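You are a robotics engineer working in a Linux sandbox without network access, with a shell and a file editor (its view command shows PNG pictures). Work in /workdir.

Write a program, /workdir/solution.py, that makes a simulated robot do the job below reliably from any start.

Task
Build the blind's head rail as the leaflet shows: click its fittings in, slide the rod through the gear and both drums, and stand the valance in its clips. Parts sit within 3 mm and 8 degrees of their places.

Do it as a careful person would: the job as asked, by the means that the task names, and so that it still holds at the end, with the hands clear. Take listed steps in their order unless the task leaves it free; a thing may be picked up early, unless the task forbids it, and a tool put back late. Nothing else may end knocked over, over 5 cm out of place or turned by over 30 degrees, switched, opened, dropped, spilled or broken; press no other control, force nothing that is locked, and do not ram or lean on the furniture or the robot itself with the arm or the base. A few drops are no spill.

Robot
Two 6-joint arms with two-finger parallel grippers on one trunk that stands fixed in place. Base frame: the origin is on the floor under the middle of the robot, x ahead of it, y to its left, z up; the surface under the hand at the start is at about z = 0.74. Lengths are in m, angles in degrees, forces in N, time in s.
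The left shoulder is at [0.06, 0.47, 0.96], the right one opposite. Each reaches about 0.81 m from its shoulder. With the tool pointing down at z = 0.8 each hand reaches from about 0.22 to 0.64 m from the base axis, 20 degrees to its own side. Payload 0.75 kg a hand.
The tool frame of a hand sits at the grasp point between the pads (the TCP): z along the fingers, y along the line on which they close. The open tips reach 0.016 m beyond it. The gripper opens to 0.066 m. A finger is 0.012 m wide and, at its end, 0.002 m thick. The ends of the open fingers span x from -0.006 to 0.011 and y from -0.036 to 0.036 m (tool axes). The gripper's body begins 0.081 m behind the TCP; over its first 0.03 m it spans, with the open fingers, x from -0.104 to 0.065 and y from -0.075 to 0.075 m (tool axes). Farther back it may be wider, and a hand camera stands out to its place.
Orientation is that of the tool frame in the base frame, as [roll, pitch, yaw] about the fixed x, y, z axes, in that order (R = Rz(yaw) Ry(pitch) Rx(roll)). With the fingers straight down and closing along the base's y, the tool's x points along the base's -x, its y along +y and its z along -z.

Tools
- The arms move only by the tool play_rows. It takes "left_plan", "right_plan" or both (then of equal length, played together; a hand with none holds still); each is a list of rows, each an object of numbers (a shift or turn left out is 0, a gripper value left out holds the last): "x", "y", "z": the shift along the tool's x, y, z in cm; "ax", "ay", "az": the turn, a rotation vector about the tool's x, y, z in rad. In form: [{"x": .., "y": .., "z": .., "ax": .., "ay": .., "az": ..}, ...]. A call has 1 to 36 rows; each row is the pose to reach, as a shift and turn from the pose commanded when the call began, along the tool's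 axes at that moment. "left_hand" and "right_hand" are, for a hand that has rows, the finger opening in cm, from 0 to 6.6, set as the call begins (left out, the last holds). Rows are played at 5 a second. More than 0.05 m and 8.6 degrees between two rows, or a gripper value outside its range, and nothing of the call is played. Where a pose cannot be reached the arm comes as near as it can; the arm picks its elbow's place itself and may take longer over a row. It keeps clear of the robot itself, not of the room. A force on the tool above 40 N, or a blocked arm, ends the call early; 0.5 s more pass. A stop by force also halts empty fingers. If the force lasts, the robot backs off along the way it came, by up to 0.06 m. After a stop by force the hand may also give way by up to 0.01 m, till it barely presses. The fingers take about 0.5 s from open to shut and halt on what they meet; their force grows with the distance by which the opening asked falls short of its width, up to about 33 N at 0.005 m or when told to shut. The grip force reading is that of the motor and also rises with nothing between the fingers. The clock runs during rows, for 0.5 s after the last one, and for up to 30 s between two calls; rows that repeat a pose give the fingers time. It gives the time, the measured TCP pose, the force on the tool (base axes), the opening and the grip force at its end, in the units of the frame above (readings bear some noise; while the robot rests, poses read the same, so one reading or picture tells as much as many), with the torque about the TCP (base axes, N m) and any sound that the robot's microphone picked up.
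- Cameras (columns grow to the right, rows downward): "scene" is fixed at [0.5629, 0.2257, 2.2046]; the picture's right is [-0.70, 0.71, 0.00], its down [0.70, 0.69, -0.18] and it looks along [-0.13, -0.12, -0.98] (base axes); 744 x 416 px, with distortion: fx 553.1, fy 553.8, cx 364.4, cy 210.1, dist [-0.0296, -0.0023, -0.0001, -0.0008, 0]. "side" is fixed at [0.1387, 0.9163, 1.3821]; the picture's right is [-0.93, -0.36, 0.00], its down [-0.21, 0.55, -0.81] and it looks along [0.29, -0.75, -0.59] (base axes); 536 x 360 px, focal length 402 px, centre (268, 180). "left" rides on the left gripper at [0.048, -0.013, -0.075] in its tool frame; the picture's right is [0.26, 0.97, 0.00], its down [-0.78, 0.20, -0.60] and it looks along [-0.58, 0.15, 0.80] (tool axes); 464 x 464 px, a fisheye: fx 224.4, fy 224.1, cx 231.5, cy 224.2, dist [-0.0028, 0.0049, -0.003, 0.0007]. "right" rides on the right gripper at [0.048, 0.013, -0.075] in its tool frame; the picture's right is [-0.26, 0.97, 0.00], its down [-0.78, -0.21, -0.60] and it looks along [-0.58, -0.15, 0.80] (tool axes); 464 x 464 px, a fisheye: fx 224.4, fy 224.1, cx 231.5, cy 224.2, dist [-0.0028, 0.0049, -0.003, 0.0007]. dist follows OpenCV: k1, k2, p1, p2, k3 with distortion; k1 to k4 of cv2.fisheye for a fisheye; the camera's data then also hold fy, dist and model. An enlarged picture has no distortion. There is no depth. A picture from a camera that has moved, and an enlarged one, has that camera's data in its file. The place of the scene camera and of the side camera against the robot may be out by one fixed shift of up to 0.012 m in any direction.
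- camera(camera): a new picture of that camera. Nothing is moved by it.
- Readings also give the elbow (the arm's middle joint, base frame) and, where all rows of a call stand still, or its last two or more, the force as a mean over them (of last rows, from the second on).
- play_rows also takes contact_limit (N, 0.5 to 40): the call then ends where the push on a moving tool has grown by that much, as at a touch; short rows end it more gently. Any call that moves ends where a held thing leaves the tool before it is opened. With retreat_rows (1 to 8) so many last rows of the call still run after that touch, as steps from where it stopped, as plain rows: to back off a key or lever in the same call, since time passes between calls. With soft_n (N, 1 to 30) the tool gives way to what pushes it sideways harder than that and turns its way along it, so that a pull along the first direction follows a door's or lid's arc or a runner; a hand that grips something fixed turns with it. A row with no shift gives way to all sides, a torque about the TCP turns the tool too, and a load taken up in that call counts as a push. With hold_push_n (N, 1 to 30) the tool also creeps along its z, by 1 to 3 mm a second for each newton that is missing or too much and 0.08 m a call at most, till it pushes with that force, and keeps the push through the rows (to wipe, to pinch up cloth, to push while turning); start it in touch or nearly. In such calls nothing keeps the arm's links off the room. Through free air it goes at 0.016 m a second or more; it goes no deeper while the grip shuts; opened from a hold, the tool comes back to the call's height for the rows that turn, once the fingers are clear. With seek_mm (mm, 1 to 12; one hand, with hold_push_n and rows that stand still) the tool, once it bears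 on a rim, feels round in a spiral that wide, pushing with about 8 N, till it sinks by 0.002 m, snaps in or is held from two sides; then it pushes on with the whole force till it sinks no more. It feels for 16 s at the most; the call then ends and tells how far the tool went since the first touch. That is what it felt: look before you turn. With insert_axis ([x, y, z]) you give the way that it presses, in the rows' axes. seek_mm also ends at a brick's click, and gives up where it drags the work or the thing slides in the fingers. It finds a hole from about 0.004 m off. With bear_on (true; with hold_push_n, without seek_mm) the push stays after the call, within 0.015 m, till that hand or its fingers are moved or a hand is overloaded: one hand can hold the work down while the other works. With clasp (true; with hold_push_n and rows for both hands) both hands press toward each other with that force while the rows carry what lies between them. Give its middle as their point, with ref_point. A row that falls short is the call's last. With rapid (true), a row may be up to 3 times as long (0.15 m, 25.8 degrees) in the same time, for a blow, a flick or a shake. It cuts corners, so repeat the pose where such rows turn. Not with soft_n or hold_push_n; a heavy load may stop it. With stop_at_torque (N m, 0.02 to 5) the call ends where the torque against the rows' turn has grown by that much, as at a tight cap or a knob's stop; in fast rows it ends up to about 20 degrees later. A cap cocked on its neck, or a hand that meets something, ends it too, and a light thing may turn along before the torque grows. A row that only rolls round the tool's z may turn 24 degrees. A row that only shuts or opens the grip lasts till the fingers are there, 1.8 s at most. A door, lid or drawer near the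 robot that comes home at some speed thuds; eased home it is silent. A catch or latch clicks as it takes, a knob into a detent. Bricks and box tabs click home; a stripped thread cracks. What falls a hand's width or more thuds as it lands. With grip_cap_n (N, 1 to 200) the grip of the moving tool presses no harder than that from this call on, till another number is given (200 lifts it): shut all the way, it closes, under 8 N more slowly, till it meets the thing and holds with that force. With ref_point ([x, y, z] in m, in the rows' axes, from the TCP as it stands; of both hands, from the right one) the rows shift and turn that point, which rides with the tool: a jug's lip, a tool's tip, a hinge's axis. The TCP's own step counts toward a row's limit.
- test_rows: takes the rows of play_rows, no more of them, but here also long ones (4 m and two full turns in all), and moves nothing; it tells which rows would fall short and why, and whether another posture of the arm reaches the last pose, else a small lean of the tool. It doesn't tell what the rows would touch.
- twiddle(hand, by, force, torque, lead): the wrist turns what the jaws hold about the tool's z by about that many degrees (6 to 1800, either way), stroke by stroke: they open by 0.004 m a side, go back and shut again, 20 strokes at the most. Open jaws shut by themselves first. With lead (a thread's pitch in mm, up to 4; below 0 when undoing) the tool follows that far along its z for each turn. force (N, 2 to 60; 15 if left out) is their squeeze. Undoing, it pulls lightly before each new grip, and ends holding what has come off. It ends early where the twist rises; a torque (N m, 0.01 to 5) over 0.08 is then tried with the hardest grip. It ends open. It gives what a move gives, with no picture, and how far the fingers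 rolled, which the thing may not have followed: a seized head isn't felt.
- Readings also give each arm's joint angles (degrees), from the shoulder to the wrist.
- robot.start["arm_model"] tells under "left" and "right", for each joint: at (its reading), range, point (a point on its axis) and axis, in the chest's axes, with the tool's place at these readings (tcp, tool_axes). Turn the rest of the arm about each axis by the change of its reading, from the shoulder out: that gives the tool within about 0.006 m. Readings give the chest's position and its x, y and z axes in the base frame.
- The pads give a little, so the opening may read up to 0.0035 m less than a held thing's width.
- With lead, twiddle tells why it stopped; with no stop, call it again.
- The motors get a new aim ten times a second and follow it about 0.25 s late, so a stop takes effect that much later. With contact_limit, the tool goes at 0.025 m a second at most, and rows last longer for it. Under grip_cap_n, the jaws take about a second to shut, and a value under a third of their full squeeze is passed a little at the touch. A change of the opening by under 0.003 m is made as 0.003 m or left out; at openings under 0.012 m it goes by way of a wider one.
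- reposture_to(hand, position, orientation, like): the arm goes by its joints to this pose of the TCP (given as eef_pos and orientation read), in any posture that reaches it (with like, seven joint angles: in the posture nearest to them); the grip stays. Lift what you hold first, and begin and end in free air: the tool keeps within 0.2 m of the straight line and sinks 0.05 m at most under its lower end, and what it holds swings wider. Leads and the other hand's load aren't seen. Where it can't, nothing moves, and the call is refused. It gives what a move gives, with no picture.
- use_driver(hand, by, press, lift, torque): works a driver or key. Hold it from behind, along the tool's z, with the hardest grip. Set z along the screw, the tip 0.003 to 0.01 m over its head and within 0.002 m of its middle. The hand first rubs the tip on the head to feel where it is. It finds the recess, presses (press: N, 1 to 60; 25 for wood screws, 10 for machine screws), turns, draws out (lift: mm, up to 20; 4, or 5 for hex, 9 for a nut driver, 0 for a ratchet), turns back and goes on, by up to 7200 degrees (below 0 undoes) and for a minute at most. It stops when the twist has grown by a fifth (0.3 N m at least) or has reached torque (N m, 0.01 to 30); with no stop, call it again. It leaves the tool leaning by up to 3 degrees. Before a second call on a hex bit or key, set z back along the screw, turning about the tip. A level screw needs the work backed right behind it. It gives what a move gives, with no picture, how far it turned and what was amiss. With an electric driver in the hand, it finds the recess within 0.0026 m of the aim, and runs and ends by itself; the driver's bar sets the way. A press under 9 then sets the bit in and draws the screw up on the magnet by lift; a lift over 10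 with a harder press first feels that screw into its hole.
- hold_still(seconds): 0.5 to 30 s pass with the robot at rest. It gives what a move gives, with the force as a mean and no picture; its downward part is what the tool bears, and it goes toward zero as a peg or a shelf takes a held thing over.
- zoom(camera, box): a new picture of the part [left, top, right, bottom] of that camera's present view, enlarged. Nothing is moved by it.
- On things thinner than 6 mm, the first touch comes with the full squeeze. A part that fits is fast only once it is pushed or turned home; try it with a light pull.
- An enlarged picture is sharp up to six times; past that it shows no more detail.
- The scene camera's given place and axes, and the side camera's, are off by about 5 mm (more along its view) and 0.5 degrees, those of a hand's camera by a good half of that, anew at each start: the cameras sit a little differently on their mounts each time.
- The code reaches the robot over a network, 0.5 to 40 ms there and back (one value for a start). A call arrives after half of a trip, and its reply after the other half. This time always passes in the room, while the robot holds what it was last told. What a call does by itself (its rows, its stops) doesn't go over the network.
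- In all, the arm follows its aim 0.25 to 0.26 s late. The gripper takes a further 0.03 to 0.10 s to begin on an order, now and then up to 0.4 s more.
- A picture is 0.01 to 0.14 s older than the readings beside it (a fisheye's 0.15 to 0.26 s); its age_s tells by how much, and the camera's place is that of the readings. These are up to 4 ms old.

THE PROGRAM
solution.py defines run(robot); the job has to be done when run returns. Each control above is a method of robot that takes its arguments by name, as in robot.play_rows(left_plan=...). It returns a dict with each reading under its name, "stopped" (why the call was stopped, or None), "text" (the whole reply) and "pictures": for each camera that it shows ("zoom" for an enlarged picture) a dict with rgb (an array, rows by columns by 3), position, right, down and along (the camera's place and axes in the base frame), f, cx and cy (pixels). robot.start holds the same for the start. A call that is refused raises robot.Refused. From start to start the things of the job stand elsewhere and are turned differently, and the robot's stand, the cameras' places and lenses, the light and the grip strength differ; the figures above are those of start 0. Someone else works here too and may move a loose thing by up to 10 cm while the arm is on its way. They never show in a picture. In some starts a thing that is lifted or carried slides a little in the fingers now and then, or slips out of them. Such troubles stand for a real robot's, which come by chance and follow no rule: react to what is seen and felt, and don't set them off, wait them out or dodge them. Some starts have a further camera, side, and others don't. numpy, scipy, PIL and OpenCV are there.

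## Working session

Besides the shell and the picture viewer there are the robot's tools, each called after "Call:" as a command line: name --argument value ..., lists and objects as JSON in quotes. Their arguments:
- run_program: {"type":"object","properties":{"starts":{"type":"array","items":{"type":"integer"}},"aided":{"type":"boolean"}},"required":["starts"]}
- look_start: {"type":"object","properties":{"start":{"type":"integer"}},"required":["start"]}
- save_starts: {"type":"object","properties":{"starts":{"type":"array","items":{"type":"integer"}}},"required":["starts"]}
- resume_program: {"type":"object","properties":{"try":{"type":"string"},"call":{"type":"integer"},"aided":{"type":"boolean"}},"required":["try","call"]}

Start 0 reads:
time: 0.0
left_eef_pos: [0.2763, 0.0871, 1.0692]
left_orientation: [179.0, -0.6, 179.8]
left_contact_force: [-0.8, -0.1, -0.4]
left_wrist_torque: [-0.04, 0.01, 0.03]
left_grip_width: 0.066
left_finger_force: 0.1
left_joint angles: [60.5, 17.4, 0.0, 64.8, 0.1, 99.0, 60.3]
left_elbow: [0.132, 0.3419, 1.228]
right_eef_pos: [0.3316, -0.121, 1.0534]
right_orientation: [-179.1, -0.9, -179.7]
right_contact_force: [0.1, 0.2, 1.1]
right_wrist_torque: [0.0, 0.04, -0.01]
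right_grip_width: 0.066
right_finger_force: 0.1
right_joint angles: [52.0, 17.7, 0.0, 67.5, 0.2, 96.1, 51.6]
right_elbow: [0.1512, -0.3539, 1.2278]
chest position: [0.0001, -0.0, 0.9598]
chest axes: [[1.0, -0.0002, 0.0], [0.0002, 1.0, 0.0], [0.0, 0.0, 1.0]]
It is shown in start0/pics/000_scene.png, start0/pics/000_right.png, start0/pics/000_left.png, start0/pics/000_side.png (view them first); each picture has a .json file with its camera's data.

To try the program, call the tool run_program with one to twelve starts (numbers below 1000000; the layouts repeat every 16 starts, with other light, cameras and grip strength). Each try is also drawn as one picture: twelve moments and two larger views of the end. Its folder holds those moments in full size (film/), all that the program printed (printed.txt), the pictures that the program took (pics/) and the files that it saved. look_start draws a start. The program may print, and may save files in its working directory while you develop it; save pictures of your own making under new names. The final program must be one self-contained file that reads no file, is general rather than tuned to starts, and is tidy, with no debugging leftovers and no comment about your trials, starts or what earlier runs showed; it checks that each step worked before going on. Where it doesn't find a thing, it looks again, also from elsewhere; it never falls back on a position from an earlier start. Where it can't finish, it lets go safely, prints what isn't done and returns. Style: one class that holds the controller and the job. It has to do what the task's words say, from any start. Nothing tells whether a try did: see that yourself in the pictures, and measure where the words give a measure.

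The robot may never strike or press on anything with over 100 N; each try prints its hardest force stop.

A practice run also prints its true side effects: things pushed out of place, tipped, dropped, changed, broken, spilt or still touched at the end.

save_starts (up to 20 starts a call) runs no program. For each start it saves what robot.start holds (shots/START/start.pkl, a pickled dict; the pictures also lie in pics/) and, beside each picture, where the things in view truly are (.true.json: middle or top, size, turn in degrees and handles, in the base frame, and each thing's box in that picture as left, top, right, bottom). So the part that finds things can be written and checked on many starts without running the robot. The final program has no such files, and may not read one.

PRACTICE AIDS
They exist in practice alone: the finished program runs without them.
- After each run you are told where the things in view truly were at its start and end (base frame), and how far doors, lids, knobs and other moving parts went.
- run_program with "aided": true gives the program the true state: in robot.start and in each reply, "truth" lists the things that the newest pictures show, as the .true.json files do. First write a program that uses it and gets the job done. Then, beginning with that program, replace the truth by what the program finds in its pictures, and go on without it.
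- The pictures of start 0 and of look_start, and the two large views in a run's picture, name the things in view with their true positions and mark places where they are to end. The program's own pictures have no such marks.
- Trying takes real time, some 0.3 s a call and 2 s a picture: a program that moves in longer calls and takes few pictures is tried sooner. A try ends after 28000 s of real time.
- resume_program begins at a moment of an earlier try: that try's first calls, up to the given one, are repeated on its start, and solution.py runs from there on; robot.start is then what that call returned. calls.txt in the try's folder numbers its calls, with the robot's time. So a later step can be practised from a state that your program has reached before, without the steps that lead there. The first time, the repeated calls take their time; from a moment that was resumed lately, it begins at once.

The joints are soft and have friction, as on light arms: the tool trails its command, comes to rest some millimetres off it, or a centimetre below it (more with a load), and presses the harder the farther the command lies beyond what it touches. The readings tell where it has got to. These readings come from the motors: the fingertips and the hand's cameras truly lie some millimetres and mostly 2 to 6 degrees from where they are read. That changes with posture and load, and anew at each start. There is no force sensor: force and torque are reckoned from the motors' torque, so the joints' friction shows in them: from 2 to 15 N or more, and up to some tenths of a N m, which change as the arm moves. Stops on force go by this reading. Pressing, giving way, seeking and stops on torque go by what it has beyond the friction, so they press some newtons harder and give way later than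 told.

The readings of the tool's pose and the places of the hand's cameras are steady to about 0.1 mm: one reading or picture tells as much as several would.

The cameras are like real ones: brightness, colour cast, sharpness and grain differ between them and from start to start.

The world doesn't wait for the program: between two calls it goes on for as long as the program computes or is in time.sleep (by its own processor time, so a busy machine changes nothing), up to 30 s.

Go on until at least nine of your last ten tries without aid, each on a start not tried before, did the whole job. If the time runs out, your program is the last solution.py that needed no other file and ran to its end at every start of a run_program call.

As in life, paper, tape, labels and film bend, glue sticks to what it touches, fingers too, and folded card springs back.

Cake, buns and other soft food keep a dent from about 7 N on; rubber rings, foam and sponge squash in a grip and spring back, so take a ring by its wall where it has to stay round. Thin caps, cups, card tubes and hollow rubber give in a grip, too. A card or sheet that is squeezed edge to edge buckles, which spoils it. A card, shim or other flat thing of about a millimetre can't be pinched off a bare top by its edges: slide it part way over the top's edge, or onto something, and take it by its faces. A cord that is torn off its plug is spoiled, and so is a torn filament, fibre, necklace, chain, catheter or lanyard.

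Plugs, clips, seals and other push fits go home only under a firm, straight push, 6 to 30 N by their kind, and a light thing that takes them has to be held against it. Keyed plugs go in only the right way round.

```bash
cd /workdir; ls -laR . | head -50; cat start0/pics/*.json; nproc; free -g; python3 --version
```

```text
.:
total 16
drwxr-xr-x  4 agent agent 4096 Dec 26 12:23 .
drwxr-xr-x 22 root  root  4096 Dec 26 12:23 ..
drwxr-xr-x  2 agent agent 4096 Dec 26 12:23 pics
drwxr-xr-x  3 agent agent 4096 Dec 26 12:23 start0

./pics:
total 8
drwxr-xr-x 2 agent agent 4096 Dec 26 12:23 .
drwxr-xr-x 4 agent agent 4096 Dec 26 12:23 ..

./start0:
total 12
drwxr-xr-x 3 agent agent 4096 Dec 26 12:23 .
drwxr-xr-x 4 agent agent 4096 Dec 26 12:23 ..
drwxr-xr-x 2 agent agent 4096 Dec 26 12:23 pics

./start0/pics:
total 1444
drwxr-xr-x 2 agent agent   4096 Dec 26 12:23 .
drwxr-xr-x 3 agent agent   4096 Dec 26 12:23 ..
-rw-r--r-- 1 agent agent    270 Jan  1  1970 000_left.json
-rw-r--r-- 1 agent agent 280752 Jan  1  1970 000_left.png
-rw-r--r-- 1 agent agent    275 Jan  1  1970 000_right.json
-rw-r--r-- 1 agent agent 352532 Jan  1  1970 000_right.png
-rw-r--r-- 1 agent agent    279 Jan  1  1970 000_scene.json
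-rw-r--r-- 1 agent agent 509524 Jan  1  1970 000_scene.png
-rw-r--r-- 1 agent agent    198 Jan  1  1970 000_side.json
-rw-r--r-- 1 agent agent 300496 Jan  1  1970 000_side.png
{"position": [0.229, 0.073, 1.1437], "right": [-0.2522, 0.9675, 0.0195], "down": [0.7834, 0.1923, 0.591], "along": [0.568, 0.1643, -0.8064], "f": 224.4, "cx": 231.5, "cy": 224.2, "fy": 224.1, "dist": [-0.0028, 0.0049, -0.003, 0.0007], "model": "fisheye", "age_s": 0.154}{"position": [0.2849, -0.1075, 1.1281], "right": [0.2499, 0.9681, -0.0194], "down": [0.786, -0.1911, 0.588], "along": [0.5655, -0.1622, -0.8086], "f": 224.4, "cx": 231.5, "cy": 224.2, "fy": 224.1, "dist": [-0.0028, 0.0049, -0.003, 0.0007], "model": "fisheye", "age_s": 0.239}{"position": [0.5629, 0.2257, 2.2046], "right": [-0.6996, 0.7145, 0.0], "down": [0.7034, 0.6887, -0.1761], "along": [-0.1258, -0.1232, -0.9844], "f": 553.1, "cx": 364.4, "cy": 210.1, "fy": 553.8, "dist": [-0.0296, -0.0023, -0.0001, -0.0008, 0], "model": "radial", "age_s": 0.051}{"position": [0.1387, 0.9163, 1.3821], "right": [-0.9321, -0.3622, 0.0], "down": [-0.2125, 0.547, -0.8097], "along": [0.2933, -0.7548, -0.5868], "f": 401.8, "cx": 268.0, "cy": 180.0, "age_s": 0.067}2
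               total        used        free      shared  buff/cache   available
Mem:               3           0           3           0           0           3
Swap:              0           0           0
Python 3.13.15
```

View /workdir/start0/pics/000_scene.png

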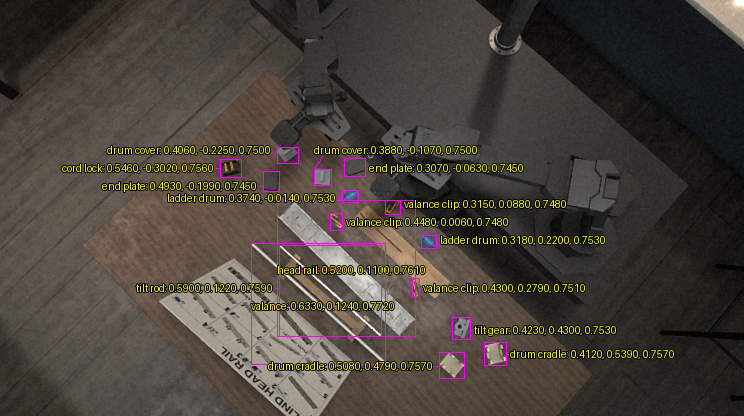

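View /workdir/start0/pics/000_right.png

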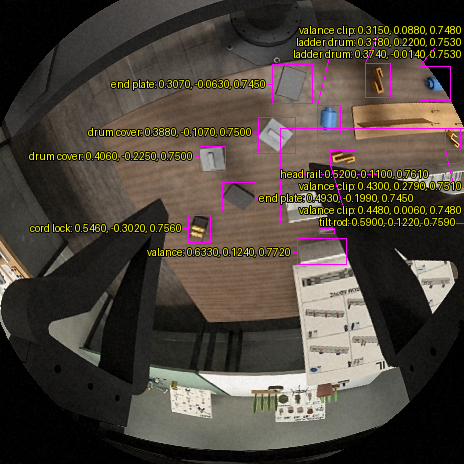

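View /workdir/start0/pics/000_left.png

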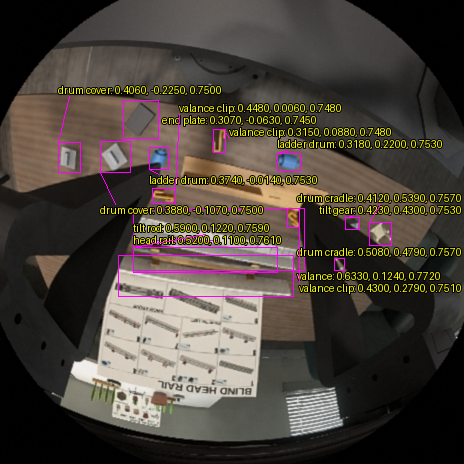

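View /workdir/start0/pics/000_side.png

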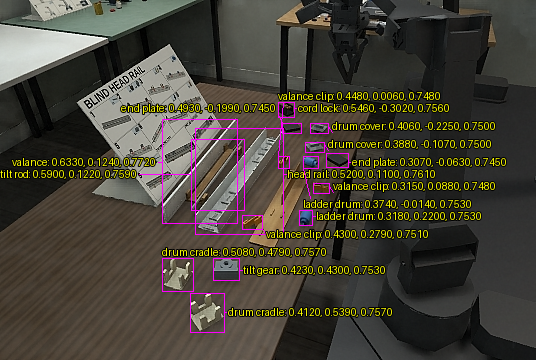

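Call:
save_starts --starts '[0,1,2,3,4,5,6,7,8,9,10,11,12,13,14,15]'

```text
shots/0: start.pkl, pics/000_scene.true.json, pics/000_right.true.json, pics/000_left.true.json, pics/000_side.true.json
shots/1: start.pkl, pics/000_scene.true.json, pics/000_right.true.json, pics/000_left.true.json, pics/000_side.true.json
shots/2: start.pkl, pics/000_scene.true.json, pics/000_right.true.json, pics/000_left.true.json, pics/000_side.true.json
shots/3: start.pkl, pics/000_scene.true.json, pics/000_right.true.json, pics/000_left.true.json, pics/000_side.true.json
shots/4: start.pkl, pics/000_scene.true.json, pics/000_right.true.json, pics/000_left.true.json, pics/000_side.true.json
shots/5: start.pkl, pics/000_scene.true.json, pics/000_right.true.json, pics/000_left.true.json, pics/000_side.true.json
shots/6: start.pkl, pics/000_scene.true.json, pics/000_right.true.json, pics/000_left.true.json, pics/000_side.true.json
shots/7: start.pkl, pics/000_scene.true.json, pics/000_right.true.json, pics/000_left.true.json, pics/000_side.true.json
shots/8: start.pkl, pics/000_scene.true.json, pics/000_right.true.json, pics/000_left.true.json, pics/000_side.true.json
shots/9: start.pkl, pics/000_scene.true.json, pics/000_right.true.json, pics/000_left.true.json, pics/000_side.true.json
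shots/10: start.pkl, pics/000_scene.true.json, pics/000_right.true.json, pics/000_left.true.json, pics/000_side.true.json
shots/11: start.pkl, pics/000_scene.true.json, pics/000_right.true.json, pics/000_left.true.json, pics/000_side.true.json
shots/12: start.pkl, pics/000_scene.true.json, pics/000_right.true.json, pics/000_left.true.json, pics/000_side.true.json
shots/13: start.pkl, pics/000_scene.true.json, pics/000_right.true.json, pics/000_left.true.json, pics/000_side.true.json
shots/14: start.pkl, pics/000_scene.true.json, pics/000_right.true.json, pics/000_left.true.json, pics/000_side.true.json
shots/15: start.pkl, pics/000_scene.true.json, pics/000_right.true.json, pics/000_left.true.json, pics/000_side.true.json
```

```bash
cd /workdir; ls -R shots/0; cat shots/0/pics/000_scene.true.json; python3 -c "
import pickle,numpy as np
d=pickle.load(open('shots/0/start.pkl','rb'))
for k,v in d.items():
    if k=='pictures':
        for c,p in v.items(): print(c,{a:(b if a!='rgb' else b.shape) for a,b in p.items()})
    else: print(k,':',v)
"; pip list 2>/dev/null; which gcc g++ cc
```

```text
shots/0:
pics
start.pkl

shots/0/pics:
000_left.json
000_left.png
000_left.true.json
000_right.json
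000_right.png
000_right.true.json
000_scene.json
000_scene.png
000_scene.true.json
000_side.json
000_side.png
000_side.true.json
{"time_s": 0.0, "things": [{"name": "head rail", "centre": [0.52, 0.11, 0.761], "size": [0.444, 0.057, 0.043], "yaw": -90.0, "tilt": 0, "foot_top_z": [0.74, 0.783], "box": [277, 200, 415, 336]}, {"name": "ladder drum", "centre": [0.374, -0.014, 0.753], "size": [0.04, 0.025, 0.025], "yaw": 166.0, "tilt": 0, "foot_top_z": [0.74, 0.765], "box": [342, 190, 358, 202]}, {"name": "ladder drum", "centre": [0.318, 0.22, 0.753], "size": [0.04, 0.025, 0.025], "yaw": -87.0, "tilt": 0, "foot_top_z": [0.74, 0.765], "box": [421, 235, 436, 248]}, {"name": "tilt rod", "centre": [0.59, 0.122, 0.759], "size": [0.352, 0.007, 0.006], "yaw": -87.0, "tilt": 0, "foot_top_z": [0.756, 0.762], "box": [279, 245, 381, 336]}, {"name": "valance", "centre": [0.633, 0.124, 0.772], "size": [0.45, 0.006, 0.052], "yaw": -87.0, "tilt": 0, "foot_top_z": [0.746, 0.798], "box": [251, 243, 385, 364]}, {"name": "tilt gear", "centre": [0.423, 0.43, 0.753], "size": [0.026, 0.05, 0.033], "yaw": -68.0, "tilt": 90, "foot_top_z": [0.74, 0.766], "box": [452, 317, 470, 339]}, {"name": "cord lock", "centre": [0.546, -0.302, 0.756], "size": [0.032, 0.05, 0.032], "yaw": -121.0, "tilt": 0, "foot_top_z": [0.74, 0.772], "box": [220, 159, 241, 177]}, {"name": "drum cradle", "centre": [0.508, 0.479, 0.757], "size": [0.04, 0.05, 0.035], "yaw": 2.0, "tilt": 0, "foot_top_z": [0.74, 0.775], "box": [439, 352, 464, 378]}, {"name": "drum cover", "centre": [0.388, -0.107, 0.75], "size": [0.042, 0.044, 0.02], "yaw": -49.0, "tilt": 0, "foot_top_z": [0.74, 0.76], "box": [314, 169, 331, 185]}, {"name": "end plate", "centre": [0.493, -0.199, 0.745], "size": [0.011, 0.051, 0.037], "yaw": 130.0, "tilt": 90, "foot_top_z":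 [0.74, 0.751], "box": [263, 171, 279, 191]}, {"name": "drum cradle", "centre": [0.412, 0.539, 0.757], "size": [0.04, 0.05, 0.035], "yaw": -33.0, "tilt": 0, "foot_top_z": [0.74, 0.775], "box": [484, 342, 506, 365]}, {"name": "drum cover", "centre": [0.406, -0.225, 0.75], "size": [0.042, 0.044, 0.02], "yaw": 82.0, "tilt": 0, "foot_top_z": [0.74, 0.76], "box": [277, 147, 298, 163]}, {"name": "end plate", "centre": [0.307, -0.063, 0.745], "size": [0.011, 0.051, 0.037], "yaw": 61.0, "tilt": 90, "foot_top_z": [0.74, 0.751], "box": [344, 158, 365, 176]}, {"name": "valance clip", "centre": [0.43, 0.279, 0.751], "size": [0.016, 0.02, 0.042], "yaw": 1.0, "tilt": 95, "foot_top_z": [0.74, 0.763], "box": [412, 278, 419, 297]}, {"name": "valance clip", "centre": [0.448, 0.006, 0.748], "size": [0.016, 0.02, 0.042], "yaw": -170.0, "tilt": 90, "foot_top_z": [0.74, 0.756], "box": [330, 213, 342, 230]}, {"name": "valance clip", "centre": [0.315, 0.088, 0.748], "size": [0.016, 0.02, 0.042], "yaw": -75.0, "tilt": 90, "foot_top_z": [0.74, 0.756], "box": [385, 200, 400, 214]}]}stopped : None
text : time: 0.0
left_eef_pos: [0.2763, 0.0871, 1.0692]
left_orientation: [179.0, -0.6, 179.8]
left_contact_force: [-0.8, -0.1, -0.4]
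left_wrist_torque: [-0.04, 0.01, 0.03]
left_grip_width: 0.066
left_finger_force: 0.1
left_joint angles: [60.5, 17.4, 0.0, 64.8, 0.1, 99.0, 60.3]
left_elbow: [0.132, 0.3419, 1.228]
right_eef_pos: [0.3316, -0.121, 1.0534]
right_orientation: [-179.1, -0.9, -179.7]
right_contact_force: [0.1, 0.2, 1.1]
right_wrist_torque: [0.0, 0.04, -0.01]
right_grip_width: 0.066
right_finger_force: 0.1
right_joint angles: [52.0, 17.7, 0.0, 67.5, 0.2, 96.1, 51.6]
right_elbow: [0.1512, -0.3539, 1.2278]
chest position: [0.0001, -0.0, 0.9598]
chest axes: [[1.0, -0.0002, 0.0], [0.0002, 1.0, 0.0], [0.0, 0.0, 1.0]]
time : 0.0
left_eef_pos : [0.2763, 0.0871, 1.0692]
left_orientation : [179.0, -0.6, 179.8]
left_contact_force : [-0.8, -0.1, -0.4]
left_wrist_torque : [-0.04, 0.01, 0.03]
left_grip_width : 0.066
left_finger_force : 0.1
left_joint angles : [60.5, 17.4, 0.0, 64.8, 0.1, 99.0, 60.3]
left_elbow : [0.132, 0.3419, 1.228]
right_eef_pos : [0.3316, -0.121, 1.0534]
right_orientation : [-179.1, -0.9, -179.7]
right_contact_force : [0.1, 0.2, 1.1]
right_wrist_torque : [0.0, 0.04, -0.01]
right_grip_width : 0.066
right_finger_force : 0.1
right_joint angles : [52.0, 17.7, 0.0, 67.5, 0.2, 96.1, 51.6]
right_elbow : [0.1512, -0.3539, 1.2278]
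chest position : [0.0001, -0.0, 0.9598]
chest axes : [[1.0, -0.0002, 0.0], [0.0002, 1.0, 0.0], [0.0, 0.0, 1.0]]
scene {'position': array([0.5629, 0.2257, 2.2046]), 'right': array([-0.6996,  0.7145,  0.    ]), 'down': array([ 0.7034,  0.6887, -0.1761]), 'along': array([-0.1258, -0.1232, -0.9844]), 'f': 553.1, 'cx': 364.4, 'cy': 210.1, 'fy': 553.8, 'dist': array([-0.0296, -0.0023, -0.0001, -0.0008,  0.    ]), 'model': 'radial', 'age_s': 0.051, 'rgb': (416, 744, 3)}
right {'position': array([ 0.2849, -0.1075,  1.1281]), 'right': array([ 0.2499,  0.9681, -0.0194]), 'down': array([ 0.786 , -0.1911,  0.588 ]), 'along': array([ 0.5655, -0.1622, -0.8086]), 'f': 224.4, 'cx': 231.5, 'cy': 224.2, 'fy': 224.1, 'dist': array([-0.0028,  0.0049, -0.003 ,  0.0007]), 'model': 'fisheye', 'age_s': 0.239, 'rgb': (464, 464, 3)}
left {'position': array([0.229 , 0.073 , 1.1437]), 'right': array([-0.2522,  0.9675,  0.0195]), 'down': array([0.7834, 0.1923, 0.591 ]), 'along': array([ 0.568 ,  0.1643, -0.8064]), 'f': 224.4, 'cx': 231.5, 'cy': 224.2, 'fy': 224.1, 'dist': array([-0.0028,  0.0049, -0.003 ,  0.0007]), 'model': 'fisheye', 'age_s': 0.154, 'rgb': (464, 464, 3)}
side {'position': array([0.1387, 0.9163, 1.3821]), 'right': array([-0.9321, -0.3622,  0.    ]), 'down': array([-0.2125,  0.547 , -0.8097]), 'along': array([ 0.2933, -0.7548, -0.5868]), 'f': 401.8, 'cx': 268.0, 'cy': 180.0, 'age_s': 0.067, 'rgb': (360, 536, 3)}
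arm_model : {'left': {'at': [60.51, 17.39, 0.0, 64.85, 0.09, 98.99, 60.26], 'range': [[-175.0, 175.0], [-104.0, 70.0], [0.0, 0.0], [2.0, 178.0], [-175.0, 175.0], [-105.0, 126.0], [-175.0, 175.0]], 'point': [[0.06, 0.47, -0.0481], [0.06, 0.47, 0.0], [0.06, 0.47, 0.0], [0.1321, 0.3425, 0.2685], [0.2297, 0.17, 0.2955], [0.2784, 0.0837, 0.309], [0.2772, 0.0856, 0.2043]], 'axis': [[0.0, 0.0, -1.0], [0.8705, 0.4922, 0.0], [0.0, 0.0, 0.0], [0.8705, 0.4922, 0.0], [-0.4877, 0.8625, -0.1351], [0.8706, 0.4921, -0.0016], [0.0119, -0.0178, 0.9998]], 'slides': [False, False, False, False, False, False, False], 'tcp': [0.2761, 0.0873, 0.1093], 'tool_axes': [[-0.9999, 0.0037, 0.0112], [0.0039, 0.9998, 0.0178], [-0.0111, 0.0178, -0.9998]]}, 'right': {'at': [52.04, 17.67, 0.0, 67.5, 0.16, 96.08, 51.64], 'range': [[-175.0, 175.0], [-104.0, 70.0], [0.0, 0.0], [2.0, 178.0], [-175.0, 175.0], [-105.0, 126.0], [-175.0, 175.0]], 'point': [[0.06, -0.47, -0.048], [0.06, -0.47, 0.0], [0.06, -0.47, 0.0], [0.1509, -0.3535, 0.2678], [0.2735, -0.1964, 0.2846], [0.3348, -0.1178, 0.2931], [0.3332, -0.1194, 0.1883]], 'axis': [[0.0, 0.0, 1.0], [-0.7884, 0.6152, 0.0], [0.0, 0.0, 0.0], [-0.7884, 0.6152, 0.0], [0.613, 0.7856, 0.0843], [-0.7885, 0.615, 0.0028], [-0.0156, -0.0154, -0.9998]], 'slides': [False, False, False, False, False, False, False], 'tcp': [0.3318, -0.1209, 0.0934], 'tool_axes': [[-0.9999, -0.0063, 0.0149], [-0.0065, 0.9999, -0.0153], [-0.0148, -0.0154, -0.9998]]}}which: no gcc in (/usr/local/sbin:/usr/local/bin:/usr/sbin:/usr/bin:/sbin:/bin)
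which: no g++ in (/usr/local/sbin:/usr/local/bin:/usr/sbin:/usr/bin:/sbin:/bin)
which: no cc in (/usr/local/sbin:/usr/local/bin:/usr/sbin:/usr/bin:/sbin:/bin)
```

```bash
cd /workdir; python3 -c "
import numpy,scipy,cv2,PIL; print(numpy.__version__,scipy.__version__,cv2.__version__,PIL.__version__)
import pkgutil; print(sorted(m.name for m in pkgutil.iter_modules() if 'site-packages' in str(m.module_finder)))
"
mkdir -p v; python3 -c "
import cv2,numpy as np
for c in ['scene','side','left','right']:
    im=cv2.imread(f'shots/0/pics/000_{c}.png'); cv2.imwrite(f'v/{c}.png',cv2.resize(im,None,fx=2.5,fy=2.5,interpolation=cv2.INTER_CUBIC))
"
```

```text
2.3.5 1.16.1 4.12.0 12.3.0
['OpenGL', 'PIL', 'absl', 'etils', 'fsspec', 'glfw', 'importlib_resources', 'mujoco', 'numpy', 'scipy', 'typing_extensions', 'zipp']
```

View /workdir/v/scene.png

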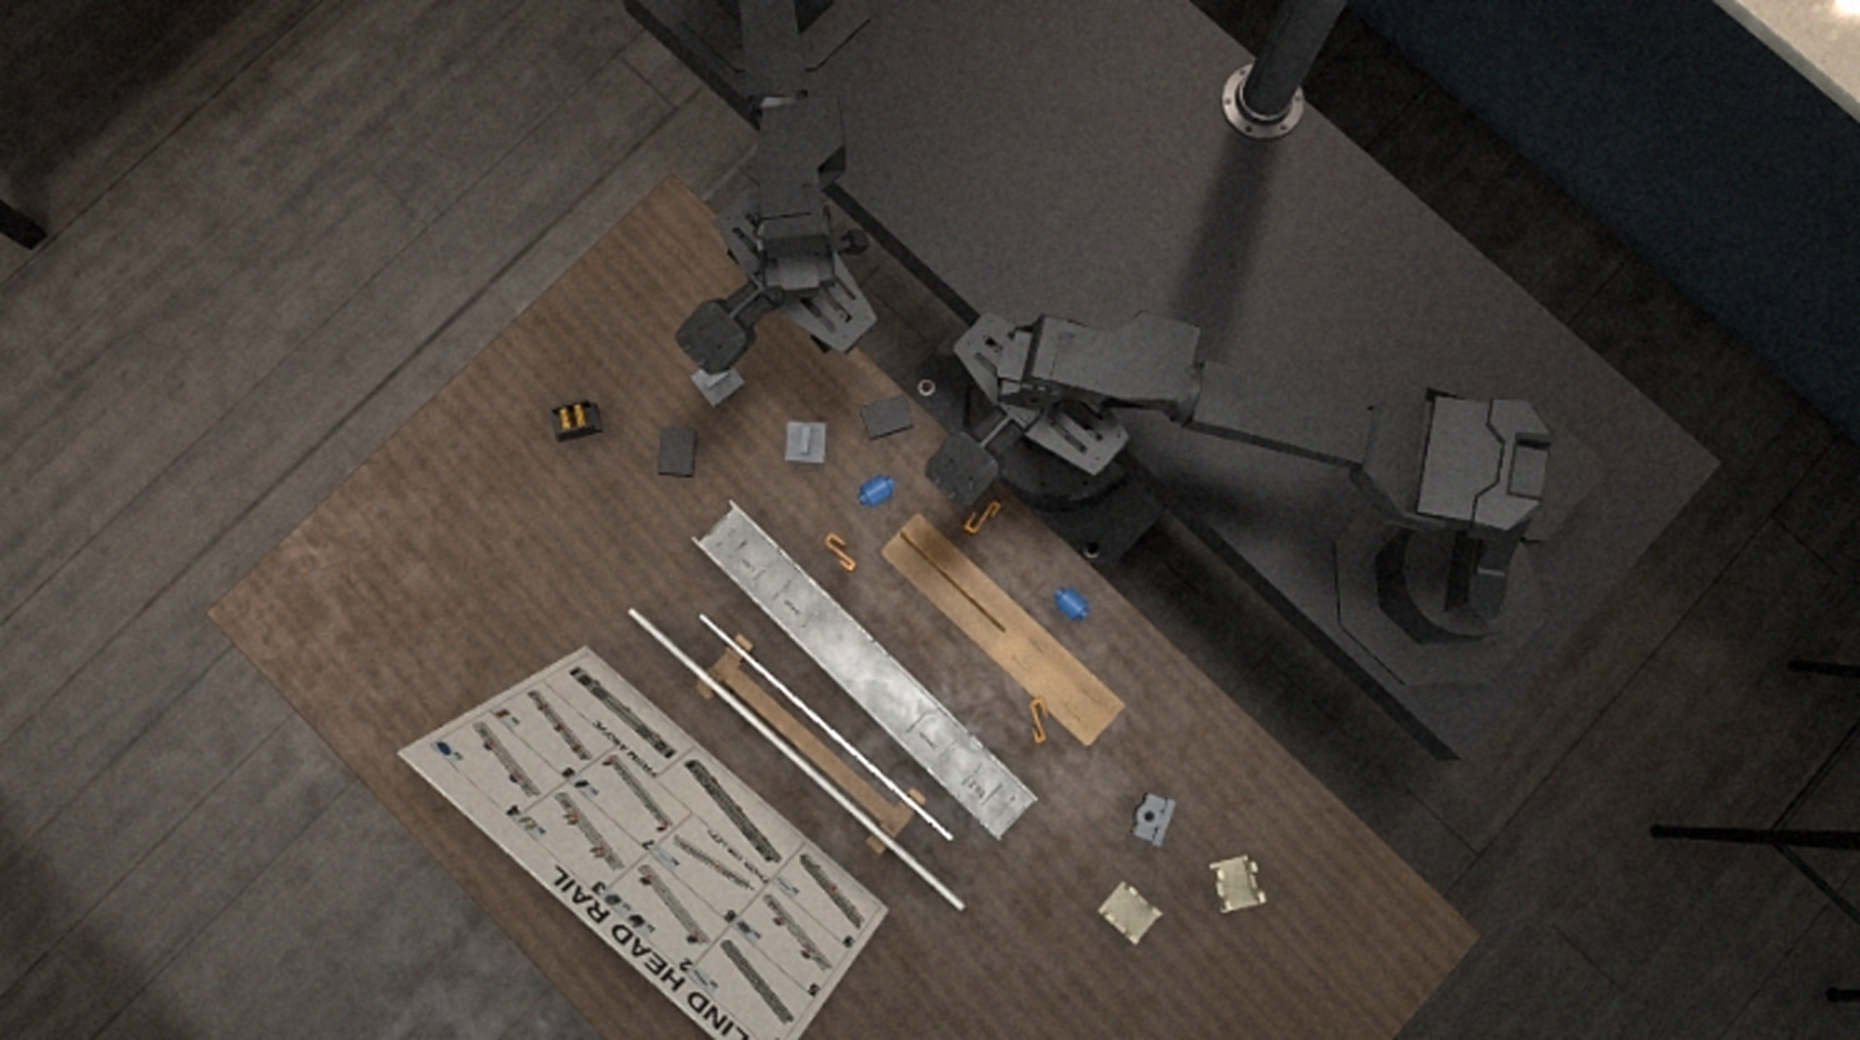

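View /workdir/v/side.png

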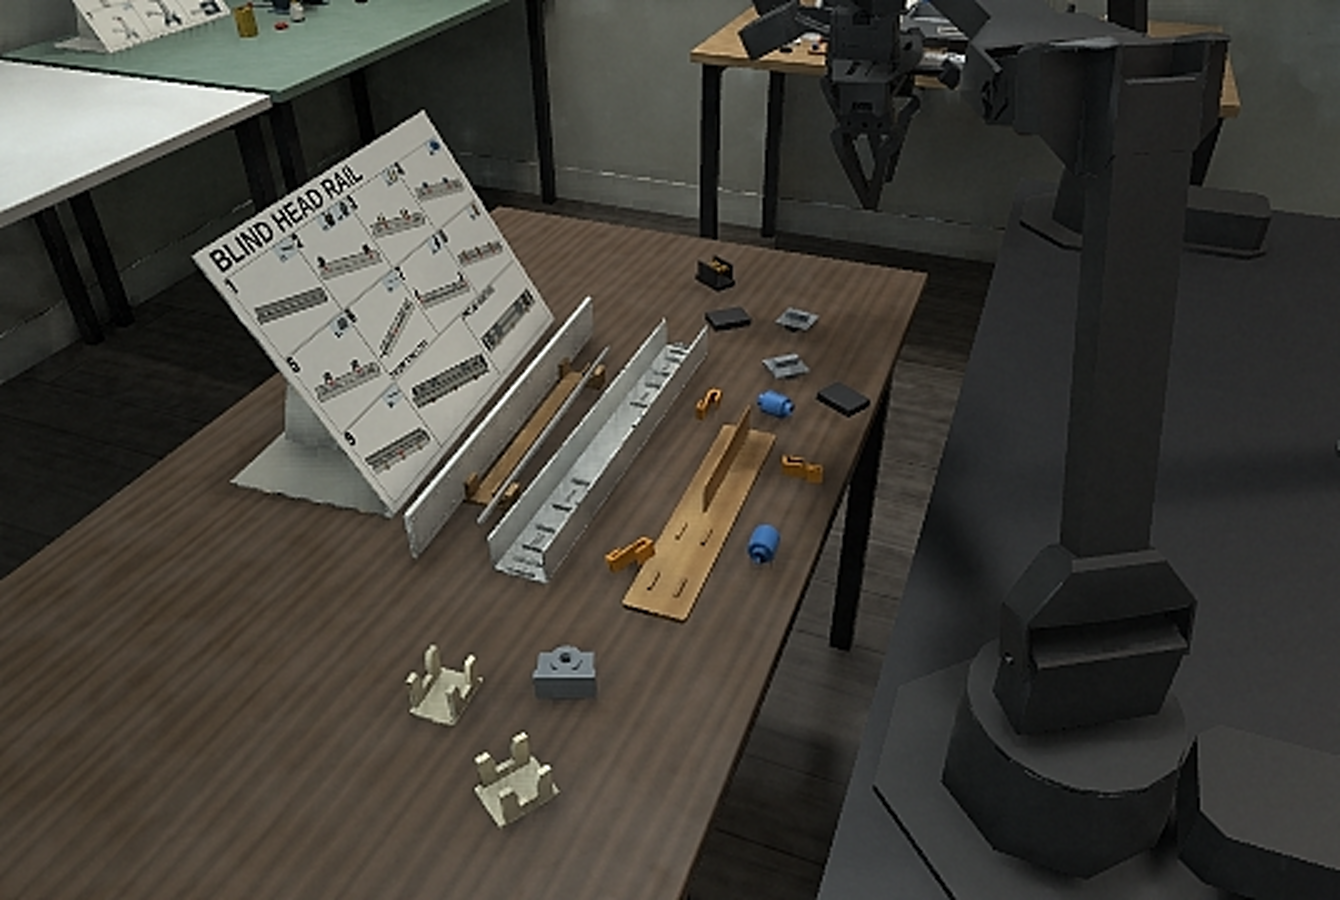

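```bash
cd /workdir; python3 -c "
import cv2,numpy as np,json,pickle
ims=[cv2.imread(f'shots/{i}/pics/000_scene.png') for i in range(16)]
print([i.shape for i in ims])
for k in range(2):
    g=np.vstack([np.hstack([cv2.resize(ims[k*8+r*2+c],(744,416)) for c in range(2)]) for r in range(4)])
    cv2.imwrite(f'v/all{k}.png',g)
for i in range(16):
    d=pickle.load(open(f'shots/{i}/start.pkl','rb'))
    print(i,d['chest position'],d['left_eef_pos'],d['right_eef_pos'],d['pictures']['scene']['position'],d['pictures']['scene']['f'],d['pictures']['side']['position'], d['arm_model']['left']['point'][1])
"
cat > solution.py <<'E'
def run(robot):
    robot.zoom(camera='side', box=[70,35,230,215])
    robot.zoom(camera='side', box=[150,100,300,250])
    robot.zoom(camera='side', box=[150,240,260,340])
    robot.zoom(camera='side', box=[260,90,360,180])
    robot.zoom(camera='left', box=[100,270,280,400])
    robot.zoom(camera='scene', box=[150,250,360,416])
E
```

```text
[(416, 744, 3), (416, 744, 3), (416, 744, 3), (416, 744, 3), (416, 744, 3), (416, 744, 3), (416, 744, 3), (416, 744, 3), (416, 744, 3), (416, 744, 3), (416, 744, 3), (416, 744, 3), (416, 744, 3), (416, 744, 3), (416, 744, 3), (416, 744, 3)]
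0 [0.0001, -0.0, 0.9598] [0.2763, 0.0871, 1.0692] [0.3316, -0.121, 1.0534] [0.5629 0.2257 2.2046] 553.1 [0.1387 0.9163 1.3821] [0.06, 0.47, 0.0]
1 [0.0, 0.0, 0.9599] [0.312, 0.1668, 1.0523] [0.3149, -0.1603, 1.0301] [0.7404 0.0644 2.2253] 553.1 [ 0.1287 -0.8852  1.7646] [0.06, 0.47, 0.0]
2 [-0.0001, -0.0001, 0.96] [0.4318, 0.3895, 0.9775] [0.2821, -0.0603, 1.0512] [0.2018 0.3359 1.8259] 499.5 [0.9652 0.5265 1.6238] [0.06, 0.47, 0.0]
3 [-0.0001, -0.0002, 0.96] [0.3897, 0.1489, 0.954] [0.364, -0.2037, 0.9902] [-0.036   0.0195  2.1662] 553.1 [ 0.9859 -0.0478  1.5616] [0.06, 0.47, 0.0]
4 [-0.0001, -0.0002, 0.9599] [0.3578, 0.2155, 1.0347] [0.3775, -0.1771, 0.9871] [0.1446 0.1455 1.7472] 535.3 [1.1212 0.1195 1.4804] [0.06, 0.47, 0.0]
5 [0.0001, -0.0, 0.9599] [0.3205, 0.151, 1.0453] [0.3281, -0.1297, 1.0521] [0.5518 0.3627 1.8634] 425.2 [-0.1496  0.8703  1.3771] [0.06, 0.47, 0.0]
6 [0.0001, 0.0002, 0.9601] [0.3272, 0.1332, 0.9995] [0.3773, -0.1763, 0.9879] [0.1677 0.5756 2.1126] 553.1 [ 0.8474 -0.1632  1.6783] [0.06, 0.47, 0.0]
7 [-0.0, -0.0002, 0.9601] [0.4294, 0.3337, 0.9803] [0.35, -0.0239, 0.9515] [0.1551 0.2325 1.8445] 437.5 [0.2877 1.0778 1.4394] [0.06, 0.47, 0.0]
8 [-0.0003, 0.0, 0.96] [0.3277, 0.1331, 1.0503] [0.3696, -0.1934, 1.0018] [0.3001 0.3098 1.9141] 343.7 [ 0.0176 -0.3706  1.7116] [0.06, 0.47, 0.0]
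9 [0.0, -0.0, 0.9599] [0.3352, 0.1134, 1.0123] [0.3674, -0.1978, 0.98] [ 0.497  -0.0796  2.1453] 553.1 [ 0.0212 -0.3801  1.5978] [0.06, 0.47, 0.0]
10 [0.0002, -0.0001, 0.9599] [0.37, 0.1939, 0.999] [0.3351, -0.111, 1.0498] [0.2176 0.1319 1.8738] 413.0 [0.2086 0.843  1.6215] [0.06, 0.47, 0.0]
11 [0.0001, -0.0, 0.96] [0.3308, 0.1253, 1.0418] [0.3678, -0.1968, 1.0243] [0.1494 0.4548 2.1182] 496.4 [0.3474 0.7372 1.6071] [0.06, 0.47, 0.0]
12 [0.0001, -0.0, 0.96] [0.3675, 0.1992, 1.019] [0.3378, -0.1012, 1.0132] [0.2481 0.3073 1.7955] 433.3 [0.1458 0.8465 1.4851] [0.06, 0.47, 0.0]
13 [0.0, -0.0, 0.96] [0.4311, 0.26, 0.9922] [0.3338, -0.1134, 0.9911] [0.0363 0.     1.7541] 371.0 [ 0.8301 -0.1473  1.6191] [0.06, 0.47, 0.0]
14 [0.0, -0.0001, 0.9601] [0.3485, 0.0577, 1.0229] [0.3065, -0.1771, 1.0813] [0.5152 0.3142 2.1931] 553.1 [ 0.0544 -0.4395  1.6684] [0.06, 0.47, 0.0]
15 [-0.0, -0.0, 0.9601] [0.4356, 0.2811, 0.9781] [0.3375, -0.1, 0.9751] [0.0674 0.2419 1.897 ] 553.1 [0.0747 1.0212 1.4542] [0.06, 0.47, 0.0]
```

View /workdir/v/all0.png

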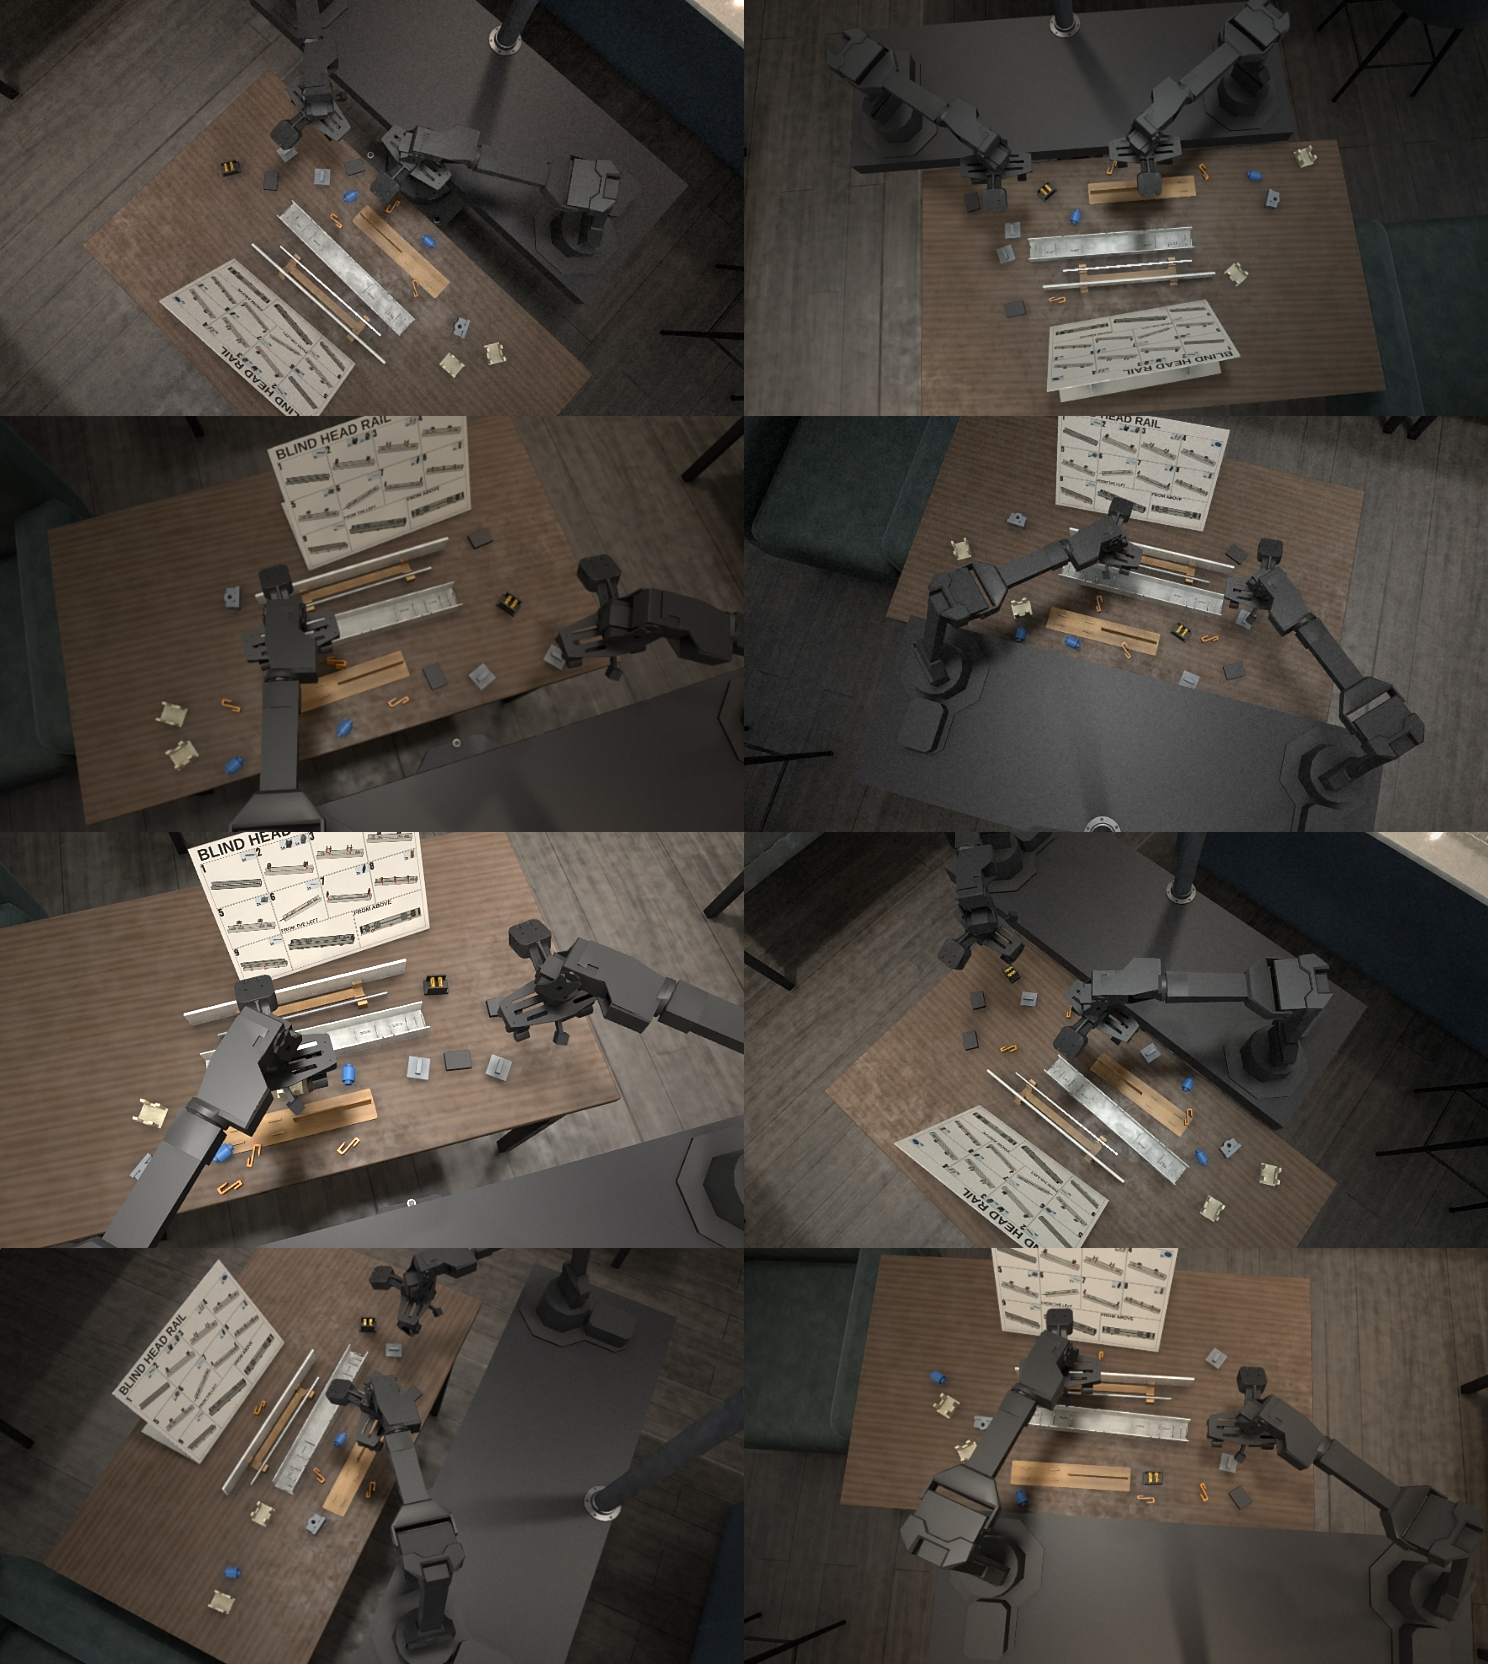

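Call:
run_program --starts '[0]'

```text
start 0: the program ran to its end; ended at 0 s after 6 calls; force stops 0; side effects: none; picture: runs/002_start0/film.png
truly, at the start (base frame, m): head rail middle [0.52, 0.11, 0.761], turned -90.0 degrees; ladder drum middle [0.374, -0.014, 0.753], turned 166.0 degrees; ladder drum middle [0.318, 0.22, 0.753], turned -87.0 degrees; tilt rod middle [0.59, 0.122, 0.759], turned -87.0 degrees; valance middle [0.633, 0.124, 0.772], turned -87.0 degrees; tilt gear middle [0.423, 0.43, 0.753], turned -68.0 degrees; cord lock middle [0.546, -0.302, 0.756], turned -121.0 degrees; drum cradle middle [0.508, 0.479, 0.757], turned 2.0 degrees; drum cover middle [0.388, -0.107, 0.75], turned -49.0 degrees; end plate middle [0.493, -0.199, 0.745], turned 130.0 degrees; drum cradle middle [0.412, 0.539, 0.757], turned -33.0 degrees; drum cover middle [0.406, -0.225, 0.75], turned 82.0 degrees; end plate middle [0.307, -0.063, 0.745], turned 61.0 degrees; valance clip middle [0.43, 0.279, 0.751], turned 1.0 degrees; valance clip middle [0.448, 0.006, 0.748], turned -170.0 degrees; valance clip middle [0.315, 0.088, 0.748], turned -75.0 degrees
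truly, at the end (base frame, m): head rail middle [0.52, 0.11, 0.761], turned -90.0 degrees; ladder drum middle [0.374, -0.014, 0.753], turned 166.0 degrees; ladder drum middle [0.318, 0.22, 0.753], turned -87.0 degrees; tilt rod middle [0.59, 0.122, 0.759], turned -87.0 degrees; valance middle [0.633, 0.124, 0.772], turned -87.0 degrees; tilt gear middle [0.423, 0.43, 0.753], turned -68.0 degrees; cord lock middle [0.546, -0.302, 0.756], turned -121.0 degrees; drum cradle middle [0.508, 0.479, 0.757], turned 2.0 degrees; drum cover middle [0.388, -0.107, 0.75], turned -49.0 degrees; end plate middle [0.493, -0.199, 0.745], turned 130.0 degrees; drum cradle middle [0.412, 0.539, 0.757], turned -33.0 degrees; drum cover middle [0.406, -0.225, 0.75], turned 82.0 degrees; end plate middle [0.307, -0.063, 0.745], turned 61.0 degrees; valance clip middle [0.43, 0.279, 0.751], turned 1.0 degrees; valance clip middle [0.448, 0.006, 0.748], turned -170.0 degrees; valance clip middle [0.315, 0.088, 0.748], turned -75.0 degrees
```

```bash
cd /workdir; ls -R runs/002_start0; cat runs/002_start0/calls.txt; python3 -c "
import cv2,glob
for f in sorted(glob.glob('runs/002_start0/pics/*.png')): print(f,cv2.imread(f).shape)"; cat runs/002_start0/pics/*zoom*.json | head -20
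```

```text
runs/002_start0:
calls.txt
film
film.png
pics
printed.txt
solution.py

runs/002_start0/film:
00_0s.png
01_0s.png
02_0s.png
03_0s.png
04_0s.png
05_0s.png
06_0s.png
07_0s.png
08_0s.png
09_0s.png
10_0s.png
11_0s.png

runs/002_start0/pics:
000_left.json
000_left.png
000_right.json
000_right.png
000_scene.json
000_scene.png
000_side.json
000_side.png
001_zoom.json
001_zoom.png
002_zoom.json
002_zoom.png
003_zoom.json
003_zoom.png
004_zoom.json
004_zoom.png
005_zoom.json
005_zoom.png
006_zoom.json
006_zoom.png
1 0.1 s zoom
2 0.1 s zoom
3 0.1 s zoom
4 0.1 s zoom
5 0.1 s zoom
6 0.2 s zoom
runs/002_start0/pics/000_left.png (464, 464, 3)
runs/002_start0/pics/000_right.png (464, 464, 3)
runs/002_start0/pics/000_scene.png (416, 744, 3)
runs/002_start0/pics/000_side.png (360, 536, 3)
runs/002_start0/pics/001_zoom.png (360, 536, 3)
runs/002_start0/pics/002_zoom.png (360, 536, 3)
runs/002_start0/pics/003_zoom.png (360, 536, 3)
runs/002_start0/pics/004_zoom.png (360, 536, 3)
runs/002_start0/pics/005_zoom.png (464, 464, 3)
runs/002_start0/pics/006_zoom.png (417, 744, 3)
{"position": [0.1387, 0.9163, 1.3821], "right": [-0.9321, -0.3622, 0.0], "down": [-0.2125, 0.547, -0.8097], "along": [0.2933, -0.7548, -0.5868], "f": 803.6, "cx": 504.0, "cy": 290.0, "age_s": 0.05}{"position": [0.1387, 0.9163, 1.3821], "right": [-0.9321, -0.3622, 0.0], "down": [-0.2125, 0.547, -0.8097], "along": [0.2933, -0.7548, -0.5868], "f": 964.3, "cx": 371.2, "cy": 192.0, "age_s": 0.07}{"position": [0.1387, 0.9163, 1.3821], "right": [-0.9321, -0.3622, 0.0], "down": [-0.2125, 0.547, -0.8097], "along": [0.2933, -0.7548, -0.5868], "f": 1446.4, "cx": 494.8, "cy": -216.0, "age_s": 0.09}{"position": [0.1387, 0.9163, 1.3821], "right": [-0.9321, -0.3622, 0.0], "down": [-0.2125, 0.547, -0.8097], "along": [0.2933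, -0.7548, -0.5868], "f": 1607.1, "cx": 100.0, "cy": 360.0, "age_s": 0.044}{"position": [0.229, 0.0731, 1.1437], "right": [-0.2524, 0.9675, 0.0195], "down": [0.7834, 0.1925, 0.591], "along": [0.568, 0.1645, -0.8064], "f": 395.7, "cx": 352.5, "cy": -45.8, "age_s": 0.152}{"position": [0.5629, 0.2257, 2.2046], "right": [-0.6996, 0.7145, 0.0], "down": [0.7034, 0.6887, -0.1761], "along": [-0.1258, -0.1232, -0.9844], "f": 1376.4, "cx": 646.2, "cy": -99.2, "age_s": 0.079}
```

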